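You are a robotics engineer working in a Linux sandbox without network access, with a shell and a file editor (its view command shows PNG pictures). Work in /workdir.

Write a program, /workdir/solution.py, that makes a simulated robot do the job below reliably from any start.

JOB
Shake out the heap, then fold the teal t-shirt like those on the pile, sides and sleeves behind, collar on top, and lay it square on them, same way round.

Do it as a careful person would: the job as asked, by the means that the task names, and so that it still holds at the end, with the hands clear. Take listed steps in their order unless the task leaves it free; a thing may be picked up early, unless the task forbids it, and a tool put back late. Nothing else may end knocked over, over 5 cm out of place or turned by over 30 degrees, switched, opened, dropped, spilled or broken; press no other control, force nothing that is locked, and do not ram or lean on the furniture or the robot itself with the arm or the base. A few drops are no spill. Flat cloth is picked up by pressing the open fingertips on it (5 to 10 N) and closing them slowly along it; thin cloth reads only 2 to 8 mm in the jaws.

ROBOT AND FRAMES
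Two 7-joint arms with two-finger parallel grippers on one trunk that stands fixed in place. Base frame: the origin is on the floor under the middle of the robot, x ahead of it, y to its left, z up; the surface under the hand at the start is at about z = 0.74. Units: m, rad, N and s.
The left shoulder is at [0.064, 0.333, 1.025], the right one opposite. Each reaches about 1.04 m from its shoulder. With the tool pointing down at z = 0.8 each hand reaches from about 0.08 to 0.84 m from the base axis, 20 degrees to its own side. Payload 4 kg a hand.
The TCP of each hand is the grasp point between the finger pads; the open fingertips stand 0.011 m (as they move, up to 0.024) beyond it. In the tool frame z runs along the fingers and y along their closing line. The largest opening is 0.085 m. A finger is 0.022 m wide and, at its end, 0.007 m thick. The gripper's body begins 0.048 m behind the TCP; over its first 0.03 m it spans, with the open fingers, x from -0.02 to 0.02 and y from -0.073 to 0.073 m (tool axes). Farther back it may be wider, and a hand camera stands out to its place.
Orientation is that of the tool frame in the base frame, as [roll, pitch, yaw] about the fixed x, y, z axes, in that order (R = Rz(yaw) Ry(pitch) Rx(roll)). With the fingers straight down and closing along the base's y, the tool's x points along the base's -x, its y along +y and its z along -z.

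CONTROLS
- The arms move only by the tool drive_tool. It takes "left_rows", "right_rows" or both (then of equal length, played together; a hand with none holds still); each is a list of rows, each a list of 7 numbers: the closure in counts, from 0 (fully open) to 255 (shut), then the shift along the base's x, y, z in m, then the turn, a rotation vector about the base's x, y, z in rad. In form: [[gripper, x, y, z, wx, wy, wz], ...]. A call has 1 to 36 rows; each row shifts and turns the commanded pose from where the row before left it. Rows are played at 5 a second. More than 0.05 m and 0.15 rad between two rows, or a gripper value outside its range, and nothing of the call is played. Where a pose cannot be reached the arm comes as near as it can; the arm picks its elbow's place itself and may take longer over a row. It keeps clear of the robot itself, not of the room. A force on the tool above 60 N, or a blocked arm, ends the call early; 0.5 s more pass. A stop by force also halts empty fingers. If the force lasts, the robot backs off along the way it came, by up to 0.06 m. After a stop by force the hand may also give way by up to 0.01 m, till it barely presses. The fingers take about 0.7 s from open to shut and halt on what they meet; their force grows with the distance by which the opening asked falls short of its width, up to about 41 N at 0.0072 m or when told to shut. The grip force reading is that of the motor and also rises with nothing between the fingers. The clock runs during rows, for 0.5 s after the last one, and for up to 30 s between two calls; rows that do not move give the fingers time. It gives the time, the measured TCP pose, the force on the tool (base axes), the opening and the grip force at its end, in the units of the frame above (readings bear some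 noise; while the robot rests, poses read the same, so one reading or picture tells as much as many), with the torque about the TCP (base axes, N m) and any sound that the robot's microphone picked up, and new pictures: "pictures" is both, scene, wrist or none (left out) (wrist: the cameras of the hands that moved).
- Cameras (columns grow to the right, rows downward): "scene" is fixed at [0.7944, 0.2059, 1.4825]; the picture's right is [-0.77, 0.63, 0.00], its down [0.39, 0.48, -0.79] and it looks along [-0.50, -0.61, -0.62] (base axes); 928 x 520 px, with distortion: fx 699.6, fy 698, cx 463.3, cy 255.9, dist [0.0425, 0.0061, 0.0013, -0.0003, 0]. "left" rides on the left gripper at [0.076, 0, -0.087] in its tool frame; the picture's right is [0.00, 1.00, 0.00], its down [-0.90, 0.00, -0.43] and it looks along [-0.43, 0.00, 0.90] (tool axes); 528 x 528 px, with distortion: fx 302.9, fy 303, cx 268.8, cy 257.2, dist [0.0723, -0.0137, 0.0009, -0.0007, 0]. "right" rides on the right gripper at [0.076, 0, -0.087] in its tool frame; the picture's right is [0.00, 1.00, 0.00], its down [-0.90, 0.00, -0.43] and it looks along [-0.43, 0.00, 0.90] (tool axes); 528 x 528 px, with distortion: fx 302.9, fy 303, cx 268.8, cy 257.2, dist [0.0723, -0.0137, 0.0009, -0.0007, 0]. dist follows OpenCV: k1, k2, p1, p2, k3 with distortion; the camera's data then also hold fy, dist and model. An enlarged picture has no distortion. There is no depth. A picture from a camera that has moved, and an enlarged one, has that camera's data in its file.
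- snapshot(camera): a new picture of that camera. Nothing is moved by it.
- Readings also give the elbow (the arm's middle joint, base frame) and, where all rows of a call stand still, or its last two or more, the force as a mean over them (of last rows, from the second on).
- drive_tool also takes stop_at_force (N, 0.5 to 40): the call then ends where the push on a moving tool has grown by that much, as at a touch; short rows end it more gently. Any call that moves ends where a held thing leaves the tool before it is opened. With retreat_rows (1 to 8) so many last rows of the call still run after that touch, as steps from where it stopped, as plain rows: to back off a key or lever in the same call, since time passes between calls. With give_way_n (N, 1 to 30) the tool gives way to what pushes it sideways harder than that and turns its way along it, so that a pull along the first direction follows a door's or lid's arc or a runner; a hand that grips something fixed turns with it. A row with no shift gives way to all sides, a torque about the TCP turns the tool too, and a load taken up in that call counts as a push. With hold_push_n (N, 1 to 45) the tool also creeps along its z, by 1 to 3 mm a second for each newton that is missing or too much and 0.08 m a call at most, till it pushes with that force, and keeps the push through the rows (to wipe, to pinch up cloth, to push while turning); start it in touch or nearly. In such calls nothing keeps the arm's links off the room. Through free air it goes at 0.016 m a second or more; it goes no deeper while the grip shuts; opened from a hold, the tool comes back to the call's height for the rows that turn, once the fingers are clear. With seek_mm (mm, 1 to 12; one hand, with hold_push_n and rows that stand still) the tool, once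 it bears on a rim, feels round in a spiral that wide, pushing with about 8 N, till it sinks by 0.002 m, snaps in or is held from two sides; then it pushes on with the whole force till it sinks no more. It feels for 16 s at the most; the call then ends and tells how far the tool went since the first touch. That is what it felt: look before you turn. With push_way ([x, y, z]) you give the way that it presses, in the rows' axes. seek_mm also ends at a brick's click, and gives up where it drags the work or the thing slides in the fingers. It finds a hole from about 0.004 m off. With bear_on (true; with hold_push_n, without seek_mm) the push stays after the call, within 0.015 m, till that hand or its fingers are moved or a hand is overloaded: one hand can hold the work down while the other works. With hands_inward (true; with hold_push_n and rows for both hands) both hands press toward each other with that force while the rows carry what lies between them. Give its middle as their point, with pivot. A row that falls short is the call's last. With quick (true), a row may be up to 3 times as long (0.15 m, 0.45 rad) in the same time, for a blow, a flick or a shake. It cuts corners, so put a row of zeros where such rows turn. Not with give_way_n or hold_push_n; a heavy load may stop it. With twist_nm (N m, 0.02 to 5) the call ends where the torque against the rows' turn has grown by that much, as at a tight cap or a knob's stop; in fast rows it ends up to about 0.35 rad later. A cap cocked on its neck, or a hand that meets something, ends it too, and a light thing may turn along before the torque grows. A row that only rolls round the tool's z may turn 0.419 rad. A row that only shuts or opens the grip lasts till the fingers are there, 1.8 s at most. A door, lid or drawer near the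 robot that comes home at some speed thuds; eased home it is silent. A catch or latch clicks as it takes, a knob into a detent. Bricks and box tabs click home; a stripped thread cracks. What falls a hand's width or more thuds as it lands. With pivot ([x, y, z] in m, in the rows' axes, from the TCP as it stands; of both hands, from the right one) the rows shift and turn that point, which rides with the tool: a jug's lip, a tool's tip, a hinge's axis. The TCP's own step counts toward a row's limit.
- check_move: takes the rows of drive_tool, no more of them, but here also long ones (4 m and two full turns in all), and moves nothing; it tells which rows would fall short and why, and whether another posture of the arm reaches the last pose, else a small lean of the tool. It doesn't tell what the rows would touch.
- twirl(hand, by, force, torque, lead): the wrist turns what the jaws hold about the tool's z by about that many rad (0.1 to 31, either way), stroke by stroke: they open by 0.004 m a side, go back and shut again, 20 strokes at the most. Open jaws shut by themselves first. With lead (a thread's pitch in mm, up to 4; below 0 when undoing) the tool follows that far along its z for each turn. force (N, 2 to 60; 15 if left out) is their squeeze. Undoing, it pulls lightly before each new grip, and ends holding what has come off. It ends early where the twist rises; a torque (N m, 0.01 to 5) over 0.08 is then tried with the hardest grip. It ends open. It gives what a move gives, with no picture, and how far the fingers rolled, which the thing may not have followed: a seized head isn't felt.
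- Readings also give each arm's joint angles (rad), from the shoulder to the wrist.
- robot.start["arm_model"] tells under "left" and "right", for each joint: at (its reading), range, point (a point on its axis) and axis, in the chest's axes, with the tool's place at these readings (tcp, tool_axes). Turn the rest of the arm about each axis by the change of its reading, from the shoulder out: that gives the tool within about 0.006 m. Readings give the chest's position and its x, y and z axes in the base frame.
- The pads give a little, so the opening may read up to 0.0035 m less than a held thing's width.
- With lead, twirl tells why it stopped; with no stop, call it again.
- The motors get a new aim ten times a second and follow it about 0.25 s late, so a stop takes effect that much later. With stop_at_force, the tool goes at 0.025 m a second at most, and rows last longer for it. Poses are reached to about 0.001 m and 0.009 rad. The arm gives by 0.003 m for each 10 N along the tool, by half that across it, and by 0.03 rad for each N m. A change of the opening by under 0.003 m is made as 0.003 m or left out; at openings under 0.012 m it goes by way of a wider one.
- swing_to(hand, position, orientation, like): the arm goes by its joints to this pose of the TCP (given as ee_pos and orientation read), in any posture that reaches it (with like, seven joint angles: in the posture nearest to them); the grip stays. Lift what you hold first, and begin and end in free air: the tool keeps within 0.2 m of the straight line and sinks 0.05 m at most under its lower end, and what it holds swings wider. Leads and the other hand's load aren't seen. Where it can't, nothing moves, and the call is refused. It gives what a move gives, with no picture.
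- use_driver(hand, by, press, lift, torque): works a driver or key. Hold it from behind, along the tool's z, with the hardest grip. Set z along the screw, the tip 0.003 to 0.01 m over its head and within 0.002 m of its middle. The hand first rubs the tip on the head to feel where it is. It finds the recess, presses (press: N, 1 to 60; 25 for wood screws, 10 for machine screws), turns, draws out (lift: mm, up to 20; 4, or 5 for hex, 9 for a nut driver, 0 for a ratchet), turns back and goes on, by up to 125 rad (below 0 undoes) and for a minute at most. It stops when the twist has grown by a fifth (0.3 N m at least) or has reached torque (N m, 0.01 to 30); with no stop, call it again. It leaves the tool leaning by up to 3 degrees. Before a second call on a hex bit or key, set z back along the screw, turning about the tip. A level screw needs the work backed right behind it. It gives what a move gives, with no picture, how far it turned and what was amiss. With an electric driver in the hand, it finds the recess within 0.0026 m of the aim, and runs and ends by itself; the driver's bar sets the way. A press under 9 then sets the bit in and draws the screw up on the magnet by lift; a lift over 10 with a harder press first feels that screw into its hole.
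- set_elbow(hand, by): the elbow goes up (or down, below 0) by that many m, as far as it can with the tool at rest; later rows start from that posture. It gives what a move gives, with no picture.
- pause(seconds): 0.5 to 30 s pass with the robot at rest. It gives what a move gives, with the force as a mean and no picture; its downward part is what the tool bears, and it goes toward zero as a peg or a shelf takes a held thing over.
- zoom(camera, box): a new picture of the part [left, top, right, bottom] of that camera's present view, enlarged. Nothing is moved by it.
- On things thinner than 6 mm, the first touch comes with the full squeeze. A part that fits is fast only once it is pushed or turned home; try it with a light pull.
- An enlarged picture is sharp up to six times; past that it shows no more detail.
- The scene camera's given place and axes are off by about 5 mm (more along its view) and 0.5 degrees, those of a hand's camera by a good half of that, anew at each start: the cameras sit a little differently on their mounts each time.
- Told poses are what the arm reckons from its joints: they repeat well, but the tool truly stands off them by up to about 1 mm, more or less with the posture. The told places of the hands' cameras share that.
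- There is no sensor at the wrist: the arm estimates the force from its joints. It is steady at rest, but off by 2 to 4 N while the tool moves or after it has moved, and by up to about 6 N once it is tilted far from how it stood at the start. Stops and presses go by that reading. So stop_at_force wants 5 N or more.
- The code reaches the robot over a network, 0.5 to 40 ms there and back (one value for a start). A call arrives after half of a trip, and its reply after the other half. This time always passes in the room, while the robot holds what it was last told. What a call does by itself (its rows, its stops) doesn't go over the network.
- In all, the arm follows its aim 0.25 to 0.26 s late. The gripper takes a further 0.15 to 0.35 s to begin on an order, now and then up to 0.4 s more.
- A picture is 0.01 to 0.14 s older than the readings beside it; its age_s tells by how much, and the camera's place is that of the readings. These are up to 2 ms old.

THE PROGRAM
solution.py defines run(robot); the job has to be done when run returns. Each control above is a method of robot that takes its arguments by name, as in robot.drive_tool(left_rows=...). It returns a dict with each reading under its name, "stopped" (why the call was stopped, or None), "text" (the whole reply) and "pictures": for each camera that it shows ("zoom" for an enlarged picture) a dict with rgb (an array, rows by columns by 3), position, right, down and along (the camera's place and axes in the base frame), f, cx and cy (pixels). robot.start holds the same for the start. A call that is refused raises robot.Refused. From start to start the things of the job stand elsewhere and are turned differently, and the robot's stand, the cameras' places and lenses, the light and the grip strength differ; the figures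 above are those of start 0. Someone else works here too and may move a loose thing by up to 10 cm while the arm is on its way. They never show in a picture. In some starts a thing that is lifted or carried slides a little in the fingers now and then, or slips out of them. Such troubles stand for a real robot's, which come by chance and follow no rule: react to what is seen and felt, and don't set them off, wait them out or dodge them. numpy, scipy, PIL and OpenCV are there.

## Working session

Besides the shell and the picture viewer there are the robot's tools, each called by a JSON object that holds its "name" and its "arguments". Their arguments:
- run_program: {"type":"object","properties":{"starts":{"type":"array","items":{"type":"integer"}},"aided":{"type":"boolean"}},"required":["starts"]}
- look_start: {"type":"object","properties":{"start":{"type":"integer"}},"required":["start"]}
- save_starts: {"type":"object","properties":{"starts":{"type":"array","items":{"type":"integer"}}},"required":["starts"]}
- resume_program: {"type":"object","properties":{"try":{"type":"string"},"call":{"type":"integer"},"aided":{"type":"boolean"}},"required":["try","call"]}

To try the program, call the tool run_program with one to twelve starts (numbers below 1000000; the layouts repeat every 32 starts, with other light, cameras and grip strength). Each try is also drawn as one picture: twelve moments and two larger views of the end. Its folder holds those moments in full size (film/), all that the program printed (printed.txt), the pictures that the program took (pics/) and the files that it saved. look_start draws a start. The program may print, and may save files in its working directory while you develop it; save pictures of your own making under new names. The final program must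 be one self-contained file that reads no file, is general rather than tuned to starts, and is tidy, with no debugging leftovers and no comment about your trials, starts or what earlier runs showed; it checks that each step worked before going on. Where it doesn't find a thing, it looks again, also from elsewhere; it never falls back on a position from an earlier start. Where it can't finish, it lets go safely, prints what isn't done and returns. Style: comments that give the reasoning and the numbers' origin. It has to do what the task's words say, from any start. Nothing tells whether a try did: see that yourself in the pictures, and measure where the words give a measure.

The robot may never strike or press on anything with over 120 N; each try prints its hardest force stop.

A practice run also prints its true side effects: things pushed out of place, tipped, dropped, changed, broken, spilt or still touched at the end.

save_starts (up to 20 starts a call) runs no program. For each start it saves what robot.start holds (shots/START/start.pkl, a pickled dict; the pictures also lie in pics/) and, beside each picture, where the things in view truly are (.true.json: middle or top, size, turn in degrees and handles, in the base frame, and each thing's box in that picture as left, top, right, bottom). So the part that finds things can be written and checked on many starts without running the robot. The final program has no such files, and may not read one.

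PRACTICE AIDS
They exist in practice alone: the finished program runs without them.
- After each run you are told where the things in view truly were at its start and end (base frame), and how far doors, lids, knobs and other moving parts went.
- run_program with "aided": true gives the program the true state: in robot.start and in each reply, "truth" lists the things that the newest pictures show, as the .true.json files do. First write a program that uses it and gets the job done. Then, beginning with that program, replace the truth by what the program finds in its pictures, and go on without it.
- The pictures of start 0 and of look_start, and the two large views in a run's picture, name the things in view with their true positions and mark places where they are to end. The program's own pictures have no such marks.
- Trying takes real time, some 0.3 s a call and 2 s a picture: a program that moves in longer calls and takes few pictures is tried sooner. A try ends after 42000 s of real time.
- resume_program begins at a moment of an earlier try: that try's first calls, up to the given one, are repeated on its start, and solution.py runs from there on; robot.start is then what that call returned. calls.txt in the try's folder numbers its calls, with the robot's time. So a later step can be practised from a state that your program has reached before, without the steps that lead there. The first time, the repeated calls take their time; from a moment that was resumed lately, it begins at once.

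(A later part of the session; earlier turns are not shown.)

```bash
cd /workdir; wc -l fold.py; sed -n 1,330p fold.py
```

```text
1018 fold.py
"""Shake out a heaped t-shirt, fold it like those on the pile and lay it on them.

Opening.  Whatever point of a shirt is held, the cloth that hangs lowest is a hem
corner or a sleeve, and from either of those it is the other one across the
diagonal.  So the hands take the lowest tip in turn; the tip is first trailed onto
the table, where one picture gives its place.  Laid down from the diagonal, the shirt
shows the sleeve above the held hem corner, and from those two it hangs flat.

Folding.  Cloth that is lifted along a line falls into a fold on that line.  The
shirt is lifted by the cross fold, which puts the hem behind, and then by one side
fold, which puts that side and sleeve behind.  The other side goes under as the shirt
is lowered onto the pile in a zigzag.

Whenever the hands are empty they look at the shirt from above, and what they see
decides the next step, so a step that fails is done again from wherever it left off.

Lengths are in m and angles in degrees.  A garment's own axes are x towards its collar
and y to the left of that, seen from above.
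"""
import time

import cv2
import numpy as np
from scipy.optimize import least_squares
from scipy.spatial.transform import Rotation

HANDS = ('left', 'right')
OTHER = {'left': 'right', 'right': 'left'}
TABLE = 0.74
PILE_TOP = TABLE + 0.044        # a board of 0.006 and two shirts of 0.019 each

# The arm's links, from its model.  Poses are planned for the fingertips, where the
# cloth leaves the hand; they stand 0.011 to 0.024 beyond the TCP.
UPPER_ARM, FOREARM, WRIST_TO_TCP, TCP_TO_TIP = 0.42, 0.314, 0.309, 0.022
WIDE = 0.085
MOST_ROWS = 11                  # short calls, so that a lost grip is noticed soon
EMPTY = 0.0008                  # shut jaws read 0, one layer of jersey 0.0012


def mirrored(half):
    half = np.array(half, float)
    return np.vstack([half, half[::-1] * [1, -1]])


# Outlines measured in pictures from above, with the middle of the print as origin.
HEM, SEAM, COLLAR = -0.405, 0.23, 0.252
CROSS_FOLD, SIDE_FOLD = -0.113, 0.137
SHOULDER = (0.202, 0.222)
NECK = [(0.235, 0.085), (COLLAR, 0.072), (0.238, 0.04)]
SLEEVE_TIP = (0.085, 0.36)
SLEEVE = [(-0.03, SEAM), (-0.048, 0.278), SLEEVE_TIP]
SHIRT = mirrored([(HEM, SEAM), *SLEEVE, SHOULDER, *NECK])
HALVED = mirrored([(CROSS_FOLD, SEAM), *SLEEVE, SHOULDER, *NECK])
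FOLDED = mirrored([(-0.109, 0.138), (0.216, 0.138), (0.228, 0.085), (0.242, 0.072), (0.23, 0.04)])
PRINT_AREA = 0.0141             # its yellow part, in square metres
DIAGONAL = 0.77                 # from a hem corner to the far sleeve

# A hanging corner stands out of the pleats above it by only 0.015 to 0.03, and a finger is 0.022 wide.
TIP_INSET = 0.012
# Openings for a pinch: the wider, the more layers it gathers.
TIP_OPENING, SEAM_OPENING, FOLD_OPENING = 0.04, 0.05, 0.07
PUSH = 9                        # N, within the 5 to 10 that pick up flat cloth
SIDE_SPAN = 0.45
OVERLAY = 0.05
SWEEP = 0.05
# The collar's direction when spread (as the held side lies along y) and when halved.
SPREAD_TURN, HALVED_TURN = -75, -20
TIME_ALLOWED = 42000            # s of real time, after which a try is ended


class Setback(Exception):
    """A step did not work; the job goes on from whatever state that leaves."""


def band(back, front, half_width):
    """A rectangle across the garment."""
    return mirrored([(back, half_width), (front, half_width)])


def heading(angle):
    return np.array([np.cos(np.radians(angle)), np.sin(np.radians(angle))])


def bearing(vector):
    return np.degrees(np.arctan2(vector[1], vector[0]))


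def wrapped(angle):
    return (angle + 180) % 360 - 180


def placed(pose, points):
    """Points in a garment's own axes, for the garment at pose (x, y, angle)."""
    c, s = heading(pose[2])
    return np.asarray(points, float) @ [[c, s], [-s, c]] + pose[:2]


def own(pose, points):
    """The inverse of placed."""
    c, s = heading(pose[2])
    return (np.asarray(points, float) - pose[:2]) @ [[c, -s], [s, c]]


# ------------------------------------------------------------------------ vision

CELL = 0.0025
ORIGIN = np.array([0.1, -0.85])
GRID = np.stack(np.meshgrid(np.arange(400), np.arange(600), indexing='ij'), -1) * CELL + ORIGIN


def project(picture, points):
    """The pixels of base frame points."""
    p = points - np.asarray(picture['position'])
    depth = p @ picture['along']
    x, y = (p @ picture[axis] / np.maximum(depth, 1e-3) for axis in ('right', 'down'))
    x, y = np.clip(x, -1.6, 1.6), np.clip(y, -1.6, 1.6)     # the lens model ends there
    k1, k2, p1, p2, k3 = picture.get('dist', np.zeros(5))
    r2 = x * x + y * y
    gain = 1 + r2 * (k1 + r2 * (k2 + r2 * k3))
    u = (x * gain + 2 * p1 * x * y + p2 * (r2 + 2 * x * x)) * picture['f'] + picture['cx']
    v = (y * gain + 2 * p2 * x * y + p1 * (r2 + 2 * y * y)) * picture.get('fy', picture['f']) + picture['cy']
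    return u.astype(np.float32), v.astype(np.float32)


def disc(radius):
    return cv2.getStructuringElement(cv2.MORPH_ELLIPSE, (2 * round(radius / CELL) + 1,) * 2)


def area_of(outline, margin=0.0):
    """The cells that an outline covers, grown or shrunk by a margin."""
    cells = np.zeros(GRID.shape[:2], np.uint8)
    corners = (np.asarray(outline) - ORIGIN)[:, ::-1] / CELL
    cv2.fillPoly(cells, [np.round(corners).astype(np.int32)], 1)
    return (cv2.dilate if margin > 0 else cv2.erode)(cells, disc(abs(margin))) > 0


def blobs(cells, least):
    """The connected parts of at least that area, the largest first."""
    count, labels, stats, _ = cv2.connectedComponentsWithStats(cells.astype(np.uint8))
    sizes = stats[:, cv2.CC_STAT_AREA] * CELL ** 2
    return [labels == i for i in sorted(range(1, count), key=lambda i: -sizes[i]) if sizes[i] >= least]


def sample(image, points):
    """Values of a map at points between its cells."""
    at = np.clip((np.asarray(points) - ORIGIN) / CELL, 0, np.array(image.shape) - 1.001)
    i, j = at.astype(int).T
    a, b = (at % 1).T
    return ((image[i, j] * (1 - b) + image[i, j + 1] * b) * (1 - a)
            + (image[i + 1, j] * (1 - b) + image[i + 1, j + 1] * b) * a)


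def along_edges(outline, step=0.008):
    return np.vstack([np.linspace(a, b, max(1, round(np.linalg.norm(b - a) / step)), endpoint=False)
                      for a, b in zip(outline, np.roll(outline, -1, 0))])


def is_teal(rgb):
    """Red over the other two is 0.45 to 0.7 in the teal cloth, over 0.85 elsewhere."""
    red, others = rgb[..., 0], (rgb[..., 1] + rgb[..., 2]) / 2
    return (red < 0.78 * others) & (others > red + 8)


def dark_lines(rgb):
    """Where plain cloth is 8 % darker than the 0.012 around it.  The knit's stripes make only 3 %."""
    plain = cv2.erode(is_teal(rgb).astype(np.float32), disc(0.0075))
    light = np.log(rgb[..., 1] + rgb[..., 2]) * plain
    fine, broad = (cv2.GaussianBlur(light, (0, 0), cells) / (cv2.GaussianBlur(plain, (0, 0), cells) + 1e-6)
                   for cells in (1, 5))
    return (fine - broad) * plain < -0.08


class Photo:
    """A picture from an open hand, with what is needed to leave the robot out of it."""

    def __init__(self, picture, other_arm):
        self.picture = picture
        self.eye = np.asarray(picture['position'])
        self.other_arm = other_arm      # as balls: (middle, radius)
        rgb = cv2.GaussianBlur(np.asarray(picture['rgb'], np.float32), (0, 0), 0.8) + 1
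        v, u = np.indices(rgb.shape[:2])
        u, v = (u - picture['cx']) / picture['f'], (v - picture['cy']) / picture['f']
        # The open fingers reach into the picture's lower corners, the palm into its bottom.
        clear = ~((v > 0.11) & (abs(u) > 0.31) | (v > 0.55))
        self.clear = clear.astype(np.uint8)
        # Table and walls are near grey, so they give the colour cast.
        grey = clear & (rgb.min(2) > 0.62 * rgb.max(2)) & (rgb.min(2) > 60)
        cast = np.median(rgb[grey], 0) if grey.sum() > 2000 else np.ones(3)
        self.rgb = rgb / (cast / cast.mean()).astype(np.float32)


class TopView:
    """The photos merged into a map of the level plane at one height."""

    def __init__(self, photos, height):
        plane = np.dstack([GRID, np.full(GRID.shape[:2], height)])
        best = np.zeros(GRID.shape[:2])
        self.rgb = np.ones(plane.shape, np.float32)
        self.creases = np.zeros(best.shape, bool)
        for photo in photos:
            u, v = project(photo.picture, plane)
            ray = plane - photo.eye
            ray /= np.linalg.norm(ray, axis=2, keepdims=True)
            # The steepest view counts, since it shifts raised cloth the least.
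            steep = -ray[..., 2] * cv2.remap(photo.clear, u, v, cv2.INTER_NEAREST)
            for middle, radius in photo.other_arm:
                offset = middle - photo.eye
                steep[ray @ offset > np.sqrt(max(offset @ offset - radius ** 2, 0))] = 0
            seen = cv2.remap(photo.rgb, u, v, cv2.INTER_LINEAR, borderMode=cv2.BORDER_REPLICATE)
            self.rgb[steep > best] = seen[steep > best]
            self.creases[steep > best] = dark_lines(seen)[steep > best]
            best = np.maximum(best, steep)
        self.known = best > 0.5
        red, green, blue = self.rgb.transpose(2, 0, 1)
        teal = cv2.morphologyEx((self.known & is_teal(self.rgb)).astype(np.uint8), cv2.MORPH_OPEN, disc(CELL)) > 0
        # Yellow with cloth round it is the print; the white parts of that are holes to fill.
        yellow = self.known & (blue < 0.66 * green) & (red > green) & (red > 60)
        self.print = np.zeros_like(teal)
        for blob in blobs(yellow, 0.0004):
            rim = (cv2.dilate(blob.astype(np.uint8), disc(0.015)) > 0) & ~blob & self.known
            if teal[rim].mean() > 0.3:
                self.print |= blob
        cloth = cv2.morphologyEx((teal | self.print).astype(np.uint8), cv2.MORPH_CLOSE, disc(0.005))
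        contours, _ = cv2.findContours(cloth, cv2.RETR_EXTERNAL, cv2.CHAIN_APPROX_SIMPLE)
        self.cloth = (cv2.drawContours(cloth, contours, -1, 1, -1) > 0) & self.known

    def hide(self, cells):
        self.known = self.known & ~cells
        self.cloth = self.cloth & ~cells
        self.print = self.print & ~cells
        return self

    def matcher(self, outline):
        """A function that tells for a pose which points of an outline are in view, and how far from an edge."""
        bare = cv2.dilate((self.known & ~self.cloth).astype(np.uint8), disc(CELL)) > 0
        gap = cv2.distanceTransform((~(self.cloth & bare)).astype(np.uint8), cv2.DIST_L2, 5) * CELL
        known = cv2.erode(self.known.astype(np.uint8), disc(0.005)).astype(np.float32)
        points = along_edges(outline)
        return lambda pose: [sample(image, placed(np.asarray(pose), points)) for image in (known, gap)]

    def agreement(self, outline, pose, within=0.008, match=None):
        """The share of an outline that lies on the cloth's edges.  What can't be seen counts a little against it."""
        seen, gap = (match or self.matcher(outline))(pose)
        return (seen * np.clip(1.5 - gap / within, 0, 1)).sum() / (seen.sum() + 15)

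    def fit(self, outline, guesses):
        """The pose that lays an outline on the cloth's edges, and its agreement."""
        match = self.matcher(outline)
        pose = np.array(max(guesses, key=lambda guess: self.agreement(outline, guess, 0.02, match)), float)
        for scale in (0.015, 0.004):
            seen = match(pose)[0] > 0.5
            if seen.sum() > 10:
                pose = least_squares(lambda p: match(p)[1][seen], pose, loss='cauchy', f_scale=scale,
                                     x_scale=[0.01, 0.01, 3], max_nfev=40).x
        return pose, self.agreement(outline, pose, match=match)

    def search(self, outline):
        """For each turn of an outline, the place where it covers the most cloth and the least table."""
        coarse = 4
        votes = np.where(self.cloth, 1, -1).astype(np.float32) * self.known
        votes = cv2.resize(votes, None, fx=1 / coarse, fy=1 / coarse, interpolation=cv2.INTER_AREA)
        reach = int(np.linalg.norm(outline, axis=1).max() / (coarse * CELL)) + 1
        found = []
        for angle in range(-180, 180, 5):
            stencil = np.zeros((2 * reach + 1,) * 2, np.float32)
            corners = placed(np.array([0, 0, angle]), outline)[:, ::-1] / (coarse * CELL) + reach
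            cv2.fillPoly(stencil, [np.round(corners).astype(np.int32)], 1)
            score = cv2.filter2D(votes, -1, stencil, borderType=cv2.BORDER_CONSTANT)
            cell = np.array(np.unravel_index(score.argmax(), score.shape))
            found.append((score.max(), [*(ORIGIN + (cell * coarse + (coarse - 1) / 2) * CELL), angle]))
        found.sort(key=lambda entry: -entry[0])
        return [pose for score, pose in found if score >= 0.9 * found[0][0]] or [found[0][1]]

    def prints(self, turn):
        """The poses of the prints that show nearly whole.  A print is square, so its angle is the one nearest turn."""
        poses = []
        for blob in blobs(cv2.morphologyEx(self.print.astype(np.uint8), cv2.MORPH_CLOSE, disc(0.005)), 0.85 * PRINT_AREA):
            square = GRID[area_of(cv2.convexHull(GRID[blob].astype(np.float32))[:, 0])]
            # Raised to the fourth power, the corners all point one way.
            corners = (((square - square.mean(0)) @ [1, 1j]) ** 4).sum()
            poses.append(np.append(square.mean(0), turn + wrapped(np.angle(-corners, deg=True) - 4 * turn) / 4))
        return poses

    def clearance(self):
        """How far each cell lies from bare table."""
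        return cv2.distanceTransform((self.cloth | ~self.known).astype(np.uint8), cv2.DIST_L2, 5) * CELL

    def share(self, cells, outline):
        """The share of the visible area inside an outline that these cells take up."""
        inside = area_of(outline, -0.008) & self.known
        return cells[inside].sum() / max(inside.sum(), 1)

    def covered(self, outline):
        return self.share(self.cloth, outline)

    def creased(self, outline):
        return self.share(self.creases, outline)

    def extent(self, start, angle):
        """How far the cloth reaches from a point in a direction, looking no farther than 0.3."""
        steps = np.arange(0, 0.3, CELL / 2)
        return steps[sample(self.cloth, start + np.outer(steps, heading(angle))) > 0.5].max(initial=0)


def find_pile(photos, before):
    """The pose of the pile's top shirt.  Where it is hidden or has not clearly moved, the pose from before."""
    view = TopView(photos, PILE_TOP)
    fits = [view.fit(FOLDED, [pose + [0, 0, turn] for turn in (0, 90, 180, -90)]) for pose in view.prints(0)
            if before is None or np.linalg.norm((pose - before)[:2]) < 0.13]
    pose, agreement = max(fits, key=lambda fit: fit[1], default=(None, 0))
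    return pose if agreement > max(0.55, 0 if before is None else view.agreement(FOLDED, before) + 0.15) else before


def find_wall(photo, pile):
    """The y of the wall on the right: the longest straight step in colour that runs along x."""
    view = TopView([photo], TABLE)
    view.hide(cv2.dilate(view.cloth.astype(np.uint8), disc(0.03)) > 0)
    colour = cv2.GaussianBlur(np.log(view.rgb), (0, 0), 1)
    usable = cv2.erode(view.known.astype(np.uint8), disc(0.015)) > 0
    usable &= (abs(GRID[..., 0] - pile[0] - 0.25) < 0.3) & (abs(GRID[..., 1] - pile[1] + 0.7) < 0.17)
    # Shadows change the brightness gradually and leave the tint, so the tint weighs more.
    step = np.roll(colour, 2, 1) - np.roll(colour, -2, 1)
    step = np.dstack([step.mean(2), 4 * (step[..., 0] - step[..., 2])]) * usable[..., None]
    strength = np.linalg.norm(step.sum(0), axis=1) / (usable.sum(0) + 30)
    return GRID[0, strength.argmax(), 1] if strength.max() > 0.04 else None


# ------------------------------------------------------------------------ motion

def spot(xy, z, yaw, tilt=0.0):
```

```bash
cd /workdir; sed -n 330,700p fold.py
```

```text
def spot(xy, z, yaw, tilt=0.0):
    """A waypoint: the fingertips' place, the camera's side, and the outward tilt that is wanted."""
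    return np.array([xy[0], xy[1], z, yaw, tilt], float)


class Arms:
    """Moves the hands along waypoints and watches what they hold."""

    def __init__(self, robot):
        self.robot = robot
        self.state = dict(robot.start)
        chest = np.array(self.state['chest position'])
        self.shoulder = {hand: chest + self.state['arm_model'][hand]['point'][1] for hand in HANDS}
        self.opening = dict.fromkeys(HANDS, WIDE)
        self.holding = set()
        self.at = {}

    def call(self, name, **arguments):
        try:
            reply = getattr(self.robot, name)(**arguments)
        except self.robot.Refused as refusal:
            reply = dict(self.robot.pause(seconds=0.5), stopped=f'refused: {refusal}')
        self.state.update(reply)
        return reply

    def tcp(self, hand):
        return np.array(self.state[hand + '_ee_pos']), Rotation.from_euler('xyz', self.state[hand + '_orientation'])

    def tip(self, hand):
        position, turn = self.tcp(hand)
        return position + turn.apply([0, 0, TCP_TO_TIP])

    def outward(self, hand, xy):
        return bearing(np.asarray(xy) - self.shoulder[hand][:2])

    def facing(self, hand, xy, z, tilt=0.0):
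        """A waypoint with the camera on the far side, where the wrist is in the middle of its range."""
        return spot(xy, z, self.outward(hand, xy), tilt)

    def pose(self, hand, point):
        """The TCP pose for a waypoint.  The tool tilts in the arm's plane, as little as the joints allow."""
        offset = point[:3] - self.shoulder[hand]
        tilt = np.radians(np.arange(-25, 95, 0.25))
        out = np.hypot(*offset[:2]) - (WRIST_TO_TCP + TCP_TO_TIP) * np.sin(tilt)
        up = offset[2] + (WRIST_TO_TCP + TCP_TO_TIP) * np.cos(tilt)
        span = np.hypot(out, up)
        forearm = np.arctan2(out, up) + np.arccos(
            np.clip((span ** 2 + FOREARM ** 2 - UPPER_ARM ** 2) / (2 * span * FOREARM), -1, 1))
        # The elbow allows spans from 0.24 to 0.73 and the wrist bends by 2.04 rad; keep some reserve.
        beyond = (np.maximum(span - 0.70, 0) + np.maximum(0.26 - span, 0)
                  + 0.2 * np.maximum(np.pi - tilt - forearm - 1.92, 0))
        tilt = tilt[np.argmin(100 * beyond + abs(tilt - np.radians(point[4])))]
        axis = np.append(heading(bearing(offset) - 90), 0)
        turn = Rotation.from_rotvec(axis * tilt) * Rotation.from_euler('xz', [180, point[3]], degrees=True)
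        return point[:3] - turn.apply([0, 0, TCP_TO_TIP]), turn

    def row(self, hand, shift=(0, 0, 0), turn=(0, 0, 0)):
        return [float(value) for value in (255 * max(1 - self.opening[hand] / WIDE, 0), *shift, *turn)]

    def drive(self, rows, **options):
        return self.call('drive_tool', **{hand + '_rows': rows[hand] for hand in rows}, **options)

    def check_hold(self):
        lost = {hand for hand in self.holding if self.state[hand + '_width'] < EMPTY}
        self.holding -= lost
        if lost:
            raise Setback('no cloth in the %s hand' % ' and '.join(sorted(lost)))

    def move(self, paths, speed=0.25):
        """Take each hand through its waypoints; the hands reach their nth waypoints together."""
        track = {hand: [self.at[hand]] for hand in paths}
        for leg in range(max(map(len, paths.values()))):
            ends = {hand: (track[hand][-1], path[min(leg, len(path) - 1)]) for hand, path in paths.items()}
            length = max(np.linalg.norm((b - a)[:3]) for a, b in ends.values())
            for count in range(int(length / (0.2 * speed) + 1), 80):
                points = {hand: np.linspace(a, b, count + 1) for hand, (a, b) in ends.items()}
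                turns = [Rotation.concatenate([self.pose(hand, p)[1] for p in points[hand]]) for hand in paths]
                if max((turn[1:] * turn[:-1].inv()).magnitude().max() for turn in turns) < 0.28:
                    break
            for hand in paths:
                track[hand] += list(points[hand][1:])
        done, last, stops = 0, len(track[hand]) - 1, 0
        while done < last:
            upto = done + int(np.ceil((last - done) / np.ceil((last - done) / MOST_ROWS)))
            rows = {}
            for hand in paths:
                poses = [self.tcp(hand)] + [self.pose(hand, p) for p in track[hand][done + 1:upto + 1]]
                rows[hand] = [self.row(hand, q - p, (s * r.inv()).as_rotvec())
                              for (p, r), (q, s) in zip(poses, poses[1:])]
            steps = np.vstack(list(rows.values()))
            quick = (np.linalg.norm(steps[:, 1:4], axis=1).max() > 0.0499
                     or np.linalg.norm(steps[:, 4:], axis=1).max() > 0.1499)
            stopped = self.drive(rows, quick=bool(quick))['stopped']
            misses = [sum(np.linalg.norm(track[hand][i][:3] - self.tip(hand)) for hand in paths)
                      for i in range(done + 1, upto + 1)]
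            # A row that can't be reached also ends a call, without counting as a stop.
            stopped = stopped or misses[-1] > 0.03 and 'a hand fell short of its aim'
            done = done + 1 + int(np.argmin(misses)) if stopped else upto
            stops += bool(stopped)
            for hand in paths:
                self.at[hand] = np.append(self.tip(hand), track[hand][done][3:]) if stopped else track[hand][done]
            self.check_hold()
            if stopped and (stops > 3 or 'force' in stopped or 'block' in stopped):
                raise Setback(stopped)

    def still(self, hands, rows=1, **options):
        """Work the fingers or press, with no shift of the hands' own."""
        return self.drive({hand: [self.row(hand)] * rows for hand in hands}, **options)['stopped']

    def open(self, hands, opening=WIDE):
        """The fingers open with the next rows."""
        self.opening.update(dict.fromkeys(hands, opening))
        self.holding -= set(hands)

    def shut(self, hands):
        """Shut the fingers and check that they hold cloth."""
        self.opening.update(dict.fromkeys(hands, 0))
        for _ in range(3):
            self.still(hands)
            if max(self.state[hand + '_width'] for hand in hands) < 0.011:
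                break
        self.holding |= set(hands)
        self.check_hold()

    def pinch(self, targets, opening, unsure=0.0):
        """Pick up flat cloth: press the open fingertips on it at the targets and close them along it.

        Where something may stand higher than the targets, by unsure, the hands feel their way down.
        """
        self.opening.update(dict.fromkeys(targets, opening))
        paths = {}
        for hand, point in targets.items():
            # The fingertips draw back as they open, and tilted ones touch with an edge first.
            slant = np.linalg.norm(self.pose(hand, point)[1].apply([0, 0, 1])[:2])
            gap = 0.0105 - 0.013 * (opening / WIDE) ** 2 + 0.011 * slant + unsure
            paths[hand] = [point + [0, 0, gap + height, 0, 0] for height in (0.08, 0.04, 0.012, 0)]
        self.move(paths, 0.4)
        if unsure:
            count = int(unsure / 0.03) + 1
            self.drive({hand: [self.row(hand, (0, 0, -unsure / count))] * count for hand in targets}, stop_at_force=7)
        press = dict(hold_push_n=PUSH, push_way=[0, 0, -1])
        for _ in range(8):
            self.still(targets, 4, **press)
            if min(self.state[hand + '_contact_force'][2] for hand in targets) < PUSH - 3.5:
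                continue
            self.opening.update({hand: min(0.013, self.opening[hand]) for hand in targets})
            if not self.still(targets, 1, **press):
                break
            # Fingers that stick and slip read as a dropped thing; press again from where they stand.
            self.opening.update({hand: max(self.state[hand + '_width'], 0.013) for hand in targets})
        else:
            raise Setback('the fingers found nothing to press on')
        for hand in targets:
            self.at[hand] = np.append(self.tip(hand), self.at[hand][3:])
        self.shut(targets)

    def release(self, hands, sweep=(0, 0)):
        """Open only a little, so that the fingers don't push the cloth about, move by sweep and rise."""
        self.open(hands, 0.035)
        self.still(hands)
        heights = (0, 0.1) if any(sweep) else (0.1,)
        self.move({hand: [self.at[hand] + [*sweep, height, 0, 0] for height in heights] for hand in hands})

    def shake(self, hands):
        stroke = np.array([0, 0, 0.1, 0, 0])
        self.move({hand: [self.at[hand] - stroke, self.at[hand]] * 2 + [self.at[hand]] * 2 for hand in hands}, 0.55)

    def photo(self, hand, picture=None):
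        other = OTHER[hand]
        tcp, turn = self.tcp(other)
        joints = [self.shoulder[other], np.array(self.state[other + '_elbow']),
                  tcp - turn.apply([0, 0, WRIST_TO_TCP]), tcp - turn.apply([0, 0, 0.02])]
        balls = [(point, 0.06) for a, b in zip(joints, joints[1:]) for point in np.linspace(a, b, 10)]
        balls += [(tcp + turn.apply(place), 0.05) for place in ([0.08, 0, -0.11], [0, 0.04, -0.06], [0, -0.04, -0.06])]
        return Photo(picture or self.call('snapshot', camera=hand)['pictures'][hand], balls)

    def swing(self, hand, point, inward=0.0):
        """Go by the joints into the working posture: elbow up, or turned inward by so many rad.

        Rows let the elbow drift, by 0.1 sideways when the hand makes half a turn.
        """
        position, turn = self.pose(hand, point)
        self.call('swing_to', hand=hand, position=position.tolist(), orientation=turn.as_euler('xyz').tolist(),
                  like=[inward, 0.3, inward, 1.2, 0, 1.2, 0])
        self.at[hand] = np.append(self.tip(hand), point[3:])

    def unpark(self, points):
        """From the start posture, which has the cameras on the near side, to the working one."""
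        rows = {}
        for hand, y in zip(HANDS, (0.15, -0.26)):
            # Half a turn swings the camera past the hand's right, so first get clear of the wall.
            shift = (np.array([0.45, y, 1.15]) - self.tcp(hand)[0]) / 8
            rows[hand] = [self.row(hand, shift)] * 8
        self.drive(rows, quick=True)
        for hand, point in points.items():
            self.swing(hand, point)


# ----------------------------------------------------------------------- the job

class Job:
    def __init__(self, robot):
        self.arms = Arms(robot)
        self.began = time.monotonic()
        self.photos = []
        self.pile = None        # pose of the print on the pile's top shirt
        self.wall = None        # y of the wall
        self.right = None       # y where the working strip ends on the wall's side
        self.near = None        # x where it ends on the robot's side
        self.hang = DIAGONAL    # how far the shirt is expected to hang from the hand that holds it
        self.lays = 0           # how often it has been spread since it was shaken out
        self.on_pile = False

    def time_used(self):
        return (time.monotonic() - self.began) / TIME_ALLOWED

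    # -- looking

    def lookouts(self):
        """Both cameras about 0.65 above the table, one over the pile and one over the strip beside it."""
        left, right = (0.2, -0.25) if self.right is None else (self.pile[1], self.right + 0.26)
        return {'left': spot((0.5, left), 1.25, 0, 15), 'right': spot((0.53, right), 1.28, 0, 17)}

    def look(self):
        arms = self.arms
        arms.open(HANDS)
        # Outward first: rising close to the shoulder would throw the elbow round.
        arms.move({hand: [spot(lookout, min(arms.at[hand][2] + 0.15, lookout[2]), 0, 5)]
                   for hand, lookout in self.lookouts().items()}, 0.45)
        for hand, lookout in self.lookouts().items():
            arms.swing(hand, lookout)
        self.take_photos()

    def take_photos(self):
        self.photos = [self.arms.photo(hand) for hand in HANDS]

    def survey(self):
        """Find the pile and the wall, which bound the strip of table that is free to work on."""
        arms = self.arms
        arms.unpark(self.lookouts())
        for xy in (None, (0.42, 0.05), (0.42, 0.35), (0.62, 0.2)):
            if xy:
                arms.move({'left': [spot(xy, 1.2, 0, 15)]}, 0.4)
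            self.take_photos()
            self.pile = find_pile(self.photos, None)
            if self.pile is not None:
                break
        else:
            raise LookupError('the pile of folded shirts was not found')
        wall = find_wall(self.photos[1], self.pile)
        # If it isn't seen, allow no more room than the shirt needs.
        self.wall = self.pile[1] - 0.66 if wall is None else wall
        # Farther from the pile than 0.70 the left arm could not help.
        self.right = max(self.wall, self.pile[1] - 0.70)
        # The pile stands at the table's edge, and the hands come no nearer than 0.26.
        self.near = max(0.26, self.pile[0] - 0.17)

    def pile_area(self, margin):
        """The pile with its board and the shirt below, which stand out by up to 0.015."""
        return area_of(placed(self.pile, band(-0.12, 0.27, 0.153)), margin)

    def by_pile(self, xy, margin):
        return sample(self.pile_area(margin), [xy])[0] > 0.5

    def shirt_view(self, photos, height=TABLE + 0.004):
        """The map without the pile, which has the shirt's colour, and with the shirt as its only cloth."""
        view = TopView(photos, height).hide(self.pile_area(0.015))
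        # Seen at a slant, the pile's top also hides or mimics cloth beside it.
        corners = np.c_[placed(self.pile, band(-0.12, 0.26, 0.15)), np.full(4, PILE_TOP)]
        for photo in photos:
            stretch = (photo.eye[2] - height) / (photo.eye[2] - PILE_TOP)
            view.hide(area_of((photo.eye + (corners - photo.eye) * stretch)[:, :2], 0.005))
        parts = blobs(view.cloth, 0.004)
        if not parts:
            raise Setback('the shirt is not in view')
        return view.hide(view.cloth & ~parts[0])

    def find_shirt(self):
        """The map of the shirt, or None if it lies on the pile."""
        for shift in (None, (0.17, 0.1), (-0.08, 0.15)):
            if shift:
                self.arms.move({hand: [lookout + [*shift, 0, 0, 0]] for hand, lookout in self.lookouts().items()}, 0.4)
                self.photos += [self.arms.photo(hand) for hand in HANDS]
            try:
                return self.shirt_view(self.photos)
            except Setback:
                pass
        if not self.flaw():
            raise LookupError('the shirt is nowhere on the table')

    def pinchable(self, view, margin):
        """The points of cloth, that far from its edge, where the open fingers have room and table under them."""
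        room = ~self.pile_area(0.025) & (GRID[..., 1] > self.wall + 0.085) & (GRID[..., 0] > self.near)
        points = GRID[view.cloth & room & (view.clearance() > margin)]
        if not len(points):
            raise Setback('no part of the shirt can be pinched')
        return points

    def nearest(self, view, xy, margin):
        points = self.pinchable(view, margin)
        return points[np.linalg.norm(points - xy, axis=1).argmin()]

    def tip_hold(self, view, direction, inset):
        """The point that far inside the tip of cloth that reaches farthest in a direction."""
        points = GRID[cv2.morphologyEx(view.cloth.astype(np.uint8), cv2.MORPH_OPEN, disc(CELL)) > 0]
        tip = points[np.argmax(points @ direction)]
        # Half-way round a small arc about the tip lies the middle of the cloth behind it.
        arc = points[abs(np.linalg.norm(points - tip, axis=1) - 0.02) < CELL]
        return self.nearest(view, tip + inset * heading(bearing(arc.mean(0) - tip if len(arc) else -direction)), 0)

    # -- taking hold

    def pinch(self, targets, opening):
        """Near the pile a finger might come down on its edge."""
        near_pile = any(self.by_pile(point[:2], 0.05) for point in targets.values())
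        self.arms.pinch(targets, opening, PILE_TOP - TABLE if near_pile else 0)

    def take_tip(self, hand, direction, watch):
        """Look from watch and pinch the tip that reaches farthest in a direction; after a miss, a little deeper."""
        arms = self.arms
        for misses in range(3):
            arms.open([hand])
            if np.linalg.norm(arms.at[hand] - watch) > 0.01:
                arms.move({hand: [watch]}, 0.4)
            xy = self.tip_hold(self.shirt_view([arms.photo(hand)], TABLE + 0.006), direction, TIP_INSET + 0.01 * misses)
            if OTHER[hand] in arms.holding and np.linalg.norm(xy - arms.at[OTHER[hand]][:2]) < 0.19:
                raise Setback('the tip lies too close to the hand that holds the shirt')
            try:
                return self.pinch({hand: arms.facing(hand, xy, TABLE)}, TIP_OPENING + 0.008 * misses)
            except Setback:
                if misses == 2:
                    raise

    def waiting(self):
        """Where each hand is out of the other's way."""
        return {'left': [spot((0.5, self.pile[1] + 0.08), 1.15, -30, 15)],
                'right': [spot((0.68, self.right + 0.11), 1.15, 0, 15)]}

    def grasp(self):
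        """The right hand takes the shirt from the table, however it lies."""
        arms = self.arms

        def thickest(view):
            # The open hand is 0.073 wide on either side.
            depth = view.clearance() * view.cloth * np.where(GRID[..., 1] < self.wall + 0.11, 1e-3, 1)
            return np.maximum(GRID[depth > 0.9 * depth.max()].mean(0), [0.3, self.wall + 0.11])

        view = self.shirt_view(self.photos, TABLE + 0.06)
        if view.cloth.sum() * CELL ** 2 < 0.06:
            # Look again from close by, since the heap may have been moved meanwhile.
            arms.move({**self.waiting(), 'right': [arms.facing('right', thickest(view), 1.02, 20)]}, 0.4)
            xy = thickest(self.shirt_view([arms.photo('right')], TABLE + 0.06))
            # So small a heap stands about 0.14 high: shut the fingers in its top layers.
            arms.move({'right': [arms.facing('right', xy, TABLE + height) for height in (0.18, 0.08)]}, 0.3)
            try:
                # From a point inside its outline a shirt hangs by about 0.56.
                self.hang = 0.56
                return arms.shut(['right'])
            except Setback:
                self.look()
        # A shirt that lies loose is taken by the part that stands out most, so that one corner hangs lowest.
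        view = self.shirt_view(self.photos)
        points, middle = self.pinchable(view, 0.01), GRID[view.cloth].mean(0)
        reach = np.linalg.norm(points - arms.shoulder['right'][:2], axis=1)
        xy = points[np.argmax(np.linalg.norm(points - middle, axis=1) - 3 * np.maximum(reach - 0.88, 0))]
        watch = arms.facing('right', np.maximum(xy - [0.05, 0], [0.42, self.wall + 0.12]), 1.05, 15)
        arms.move({**self.waiting(), 'right': [watch]}, 0.4)
        self.hang = DIAGONAL
        self.take_tip('right', heading(bearing(xy - middle)), watch)

    def take_off_pile(self):
```

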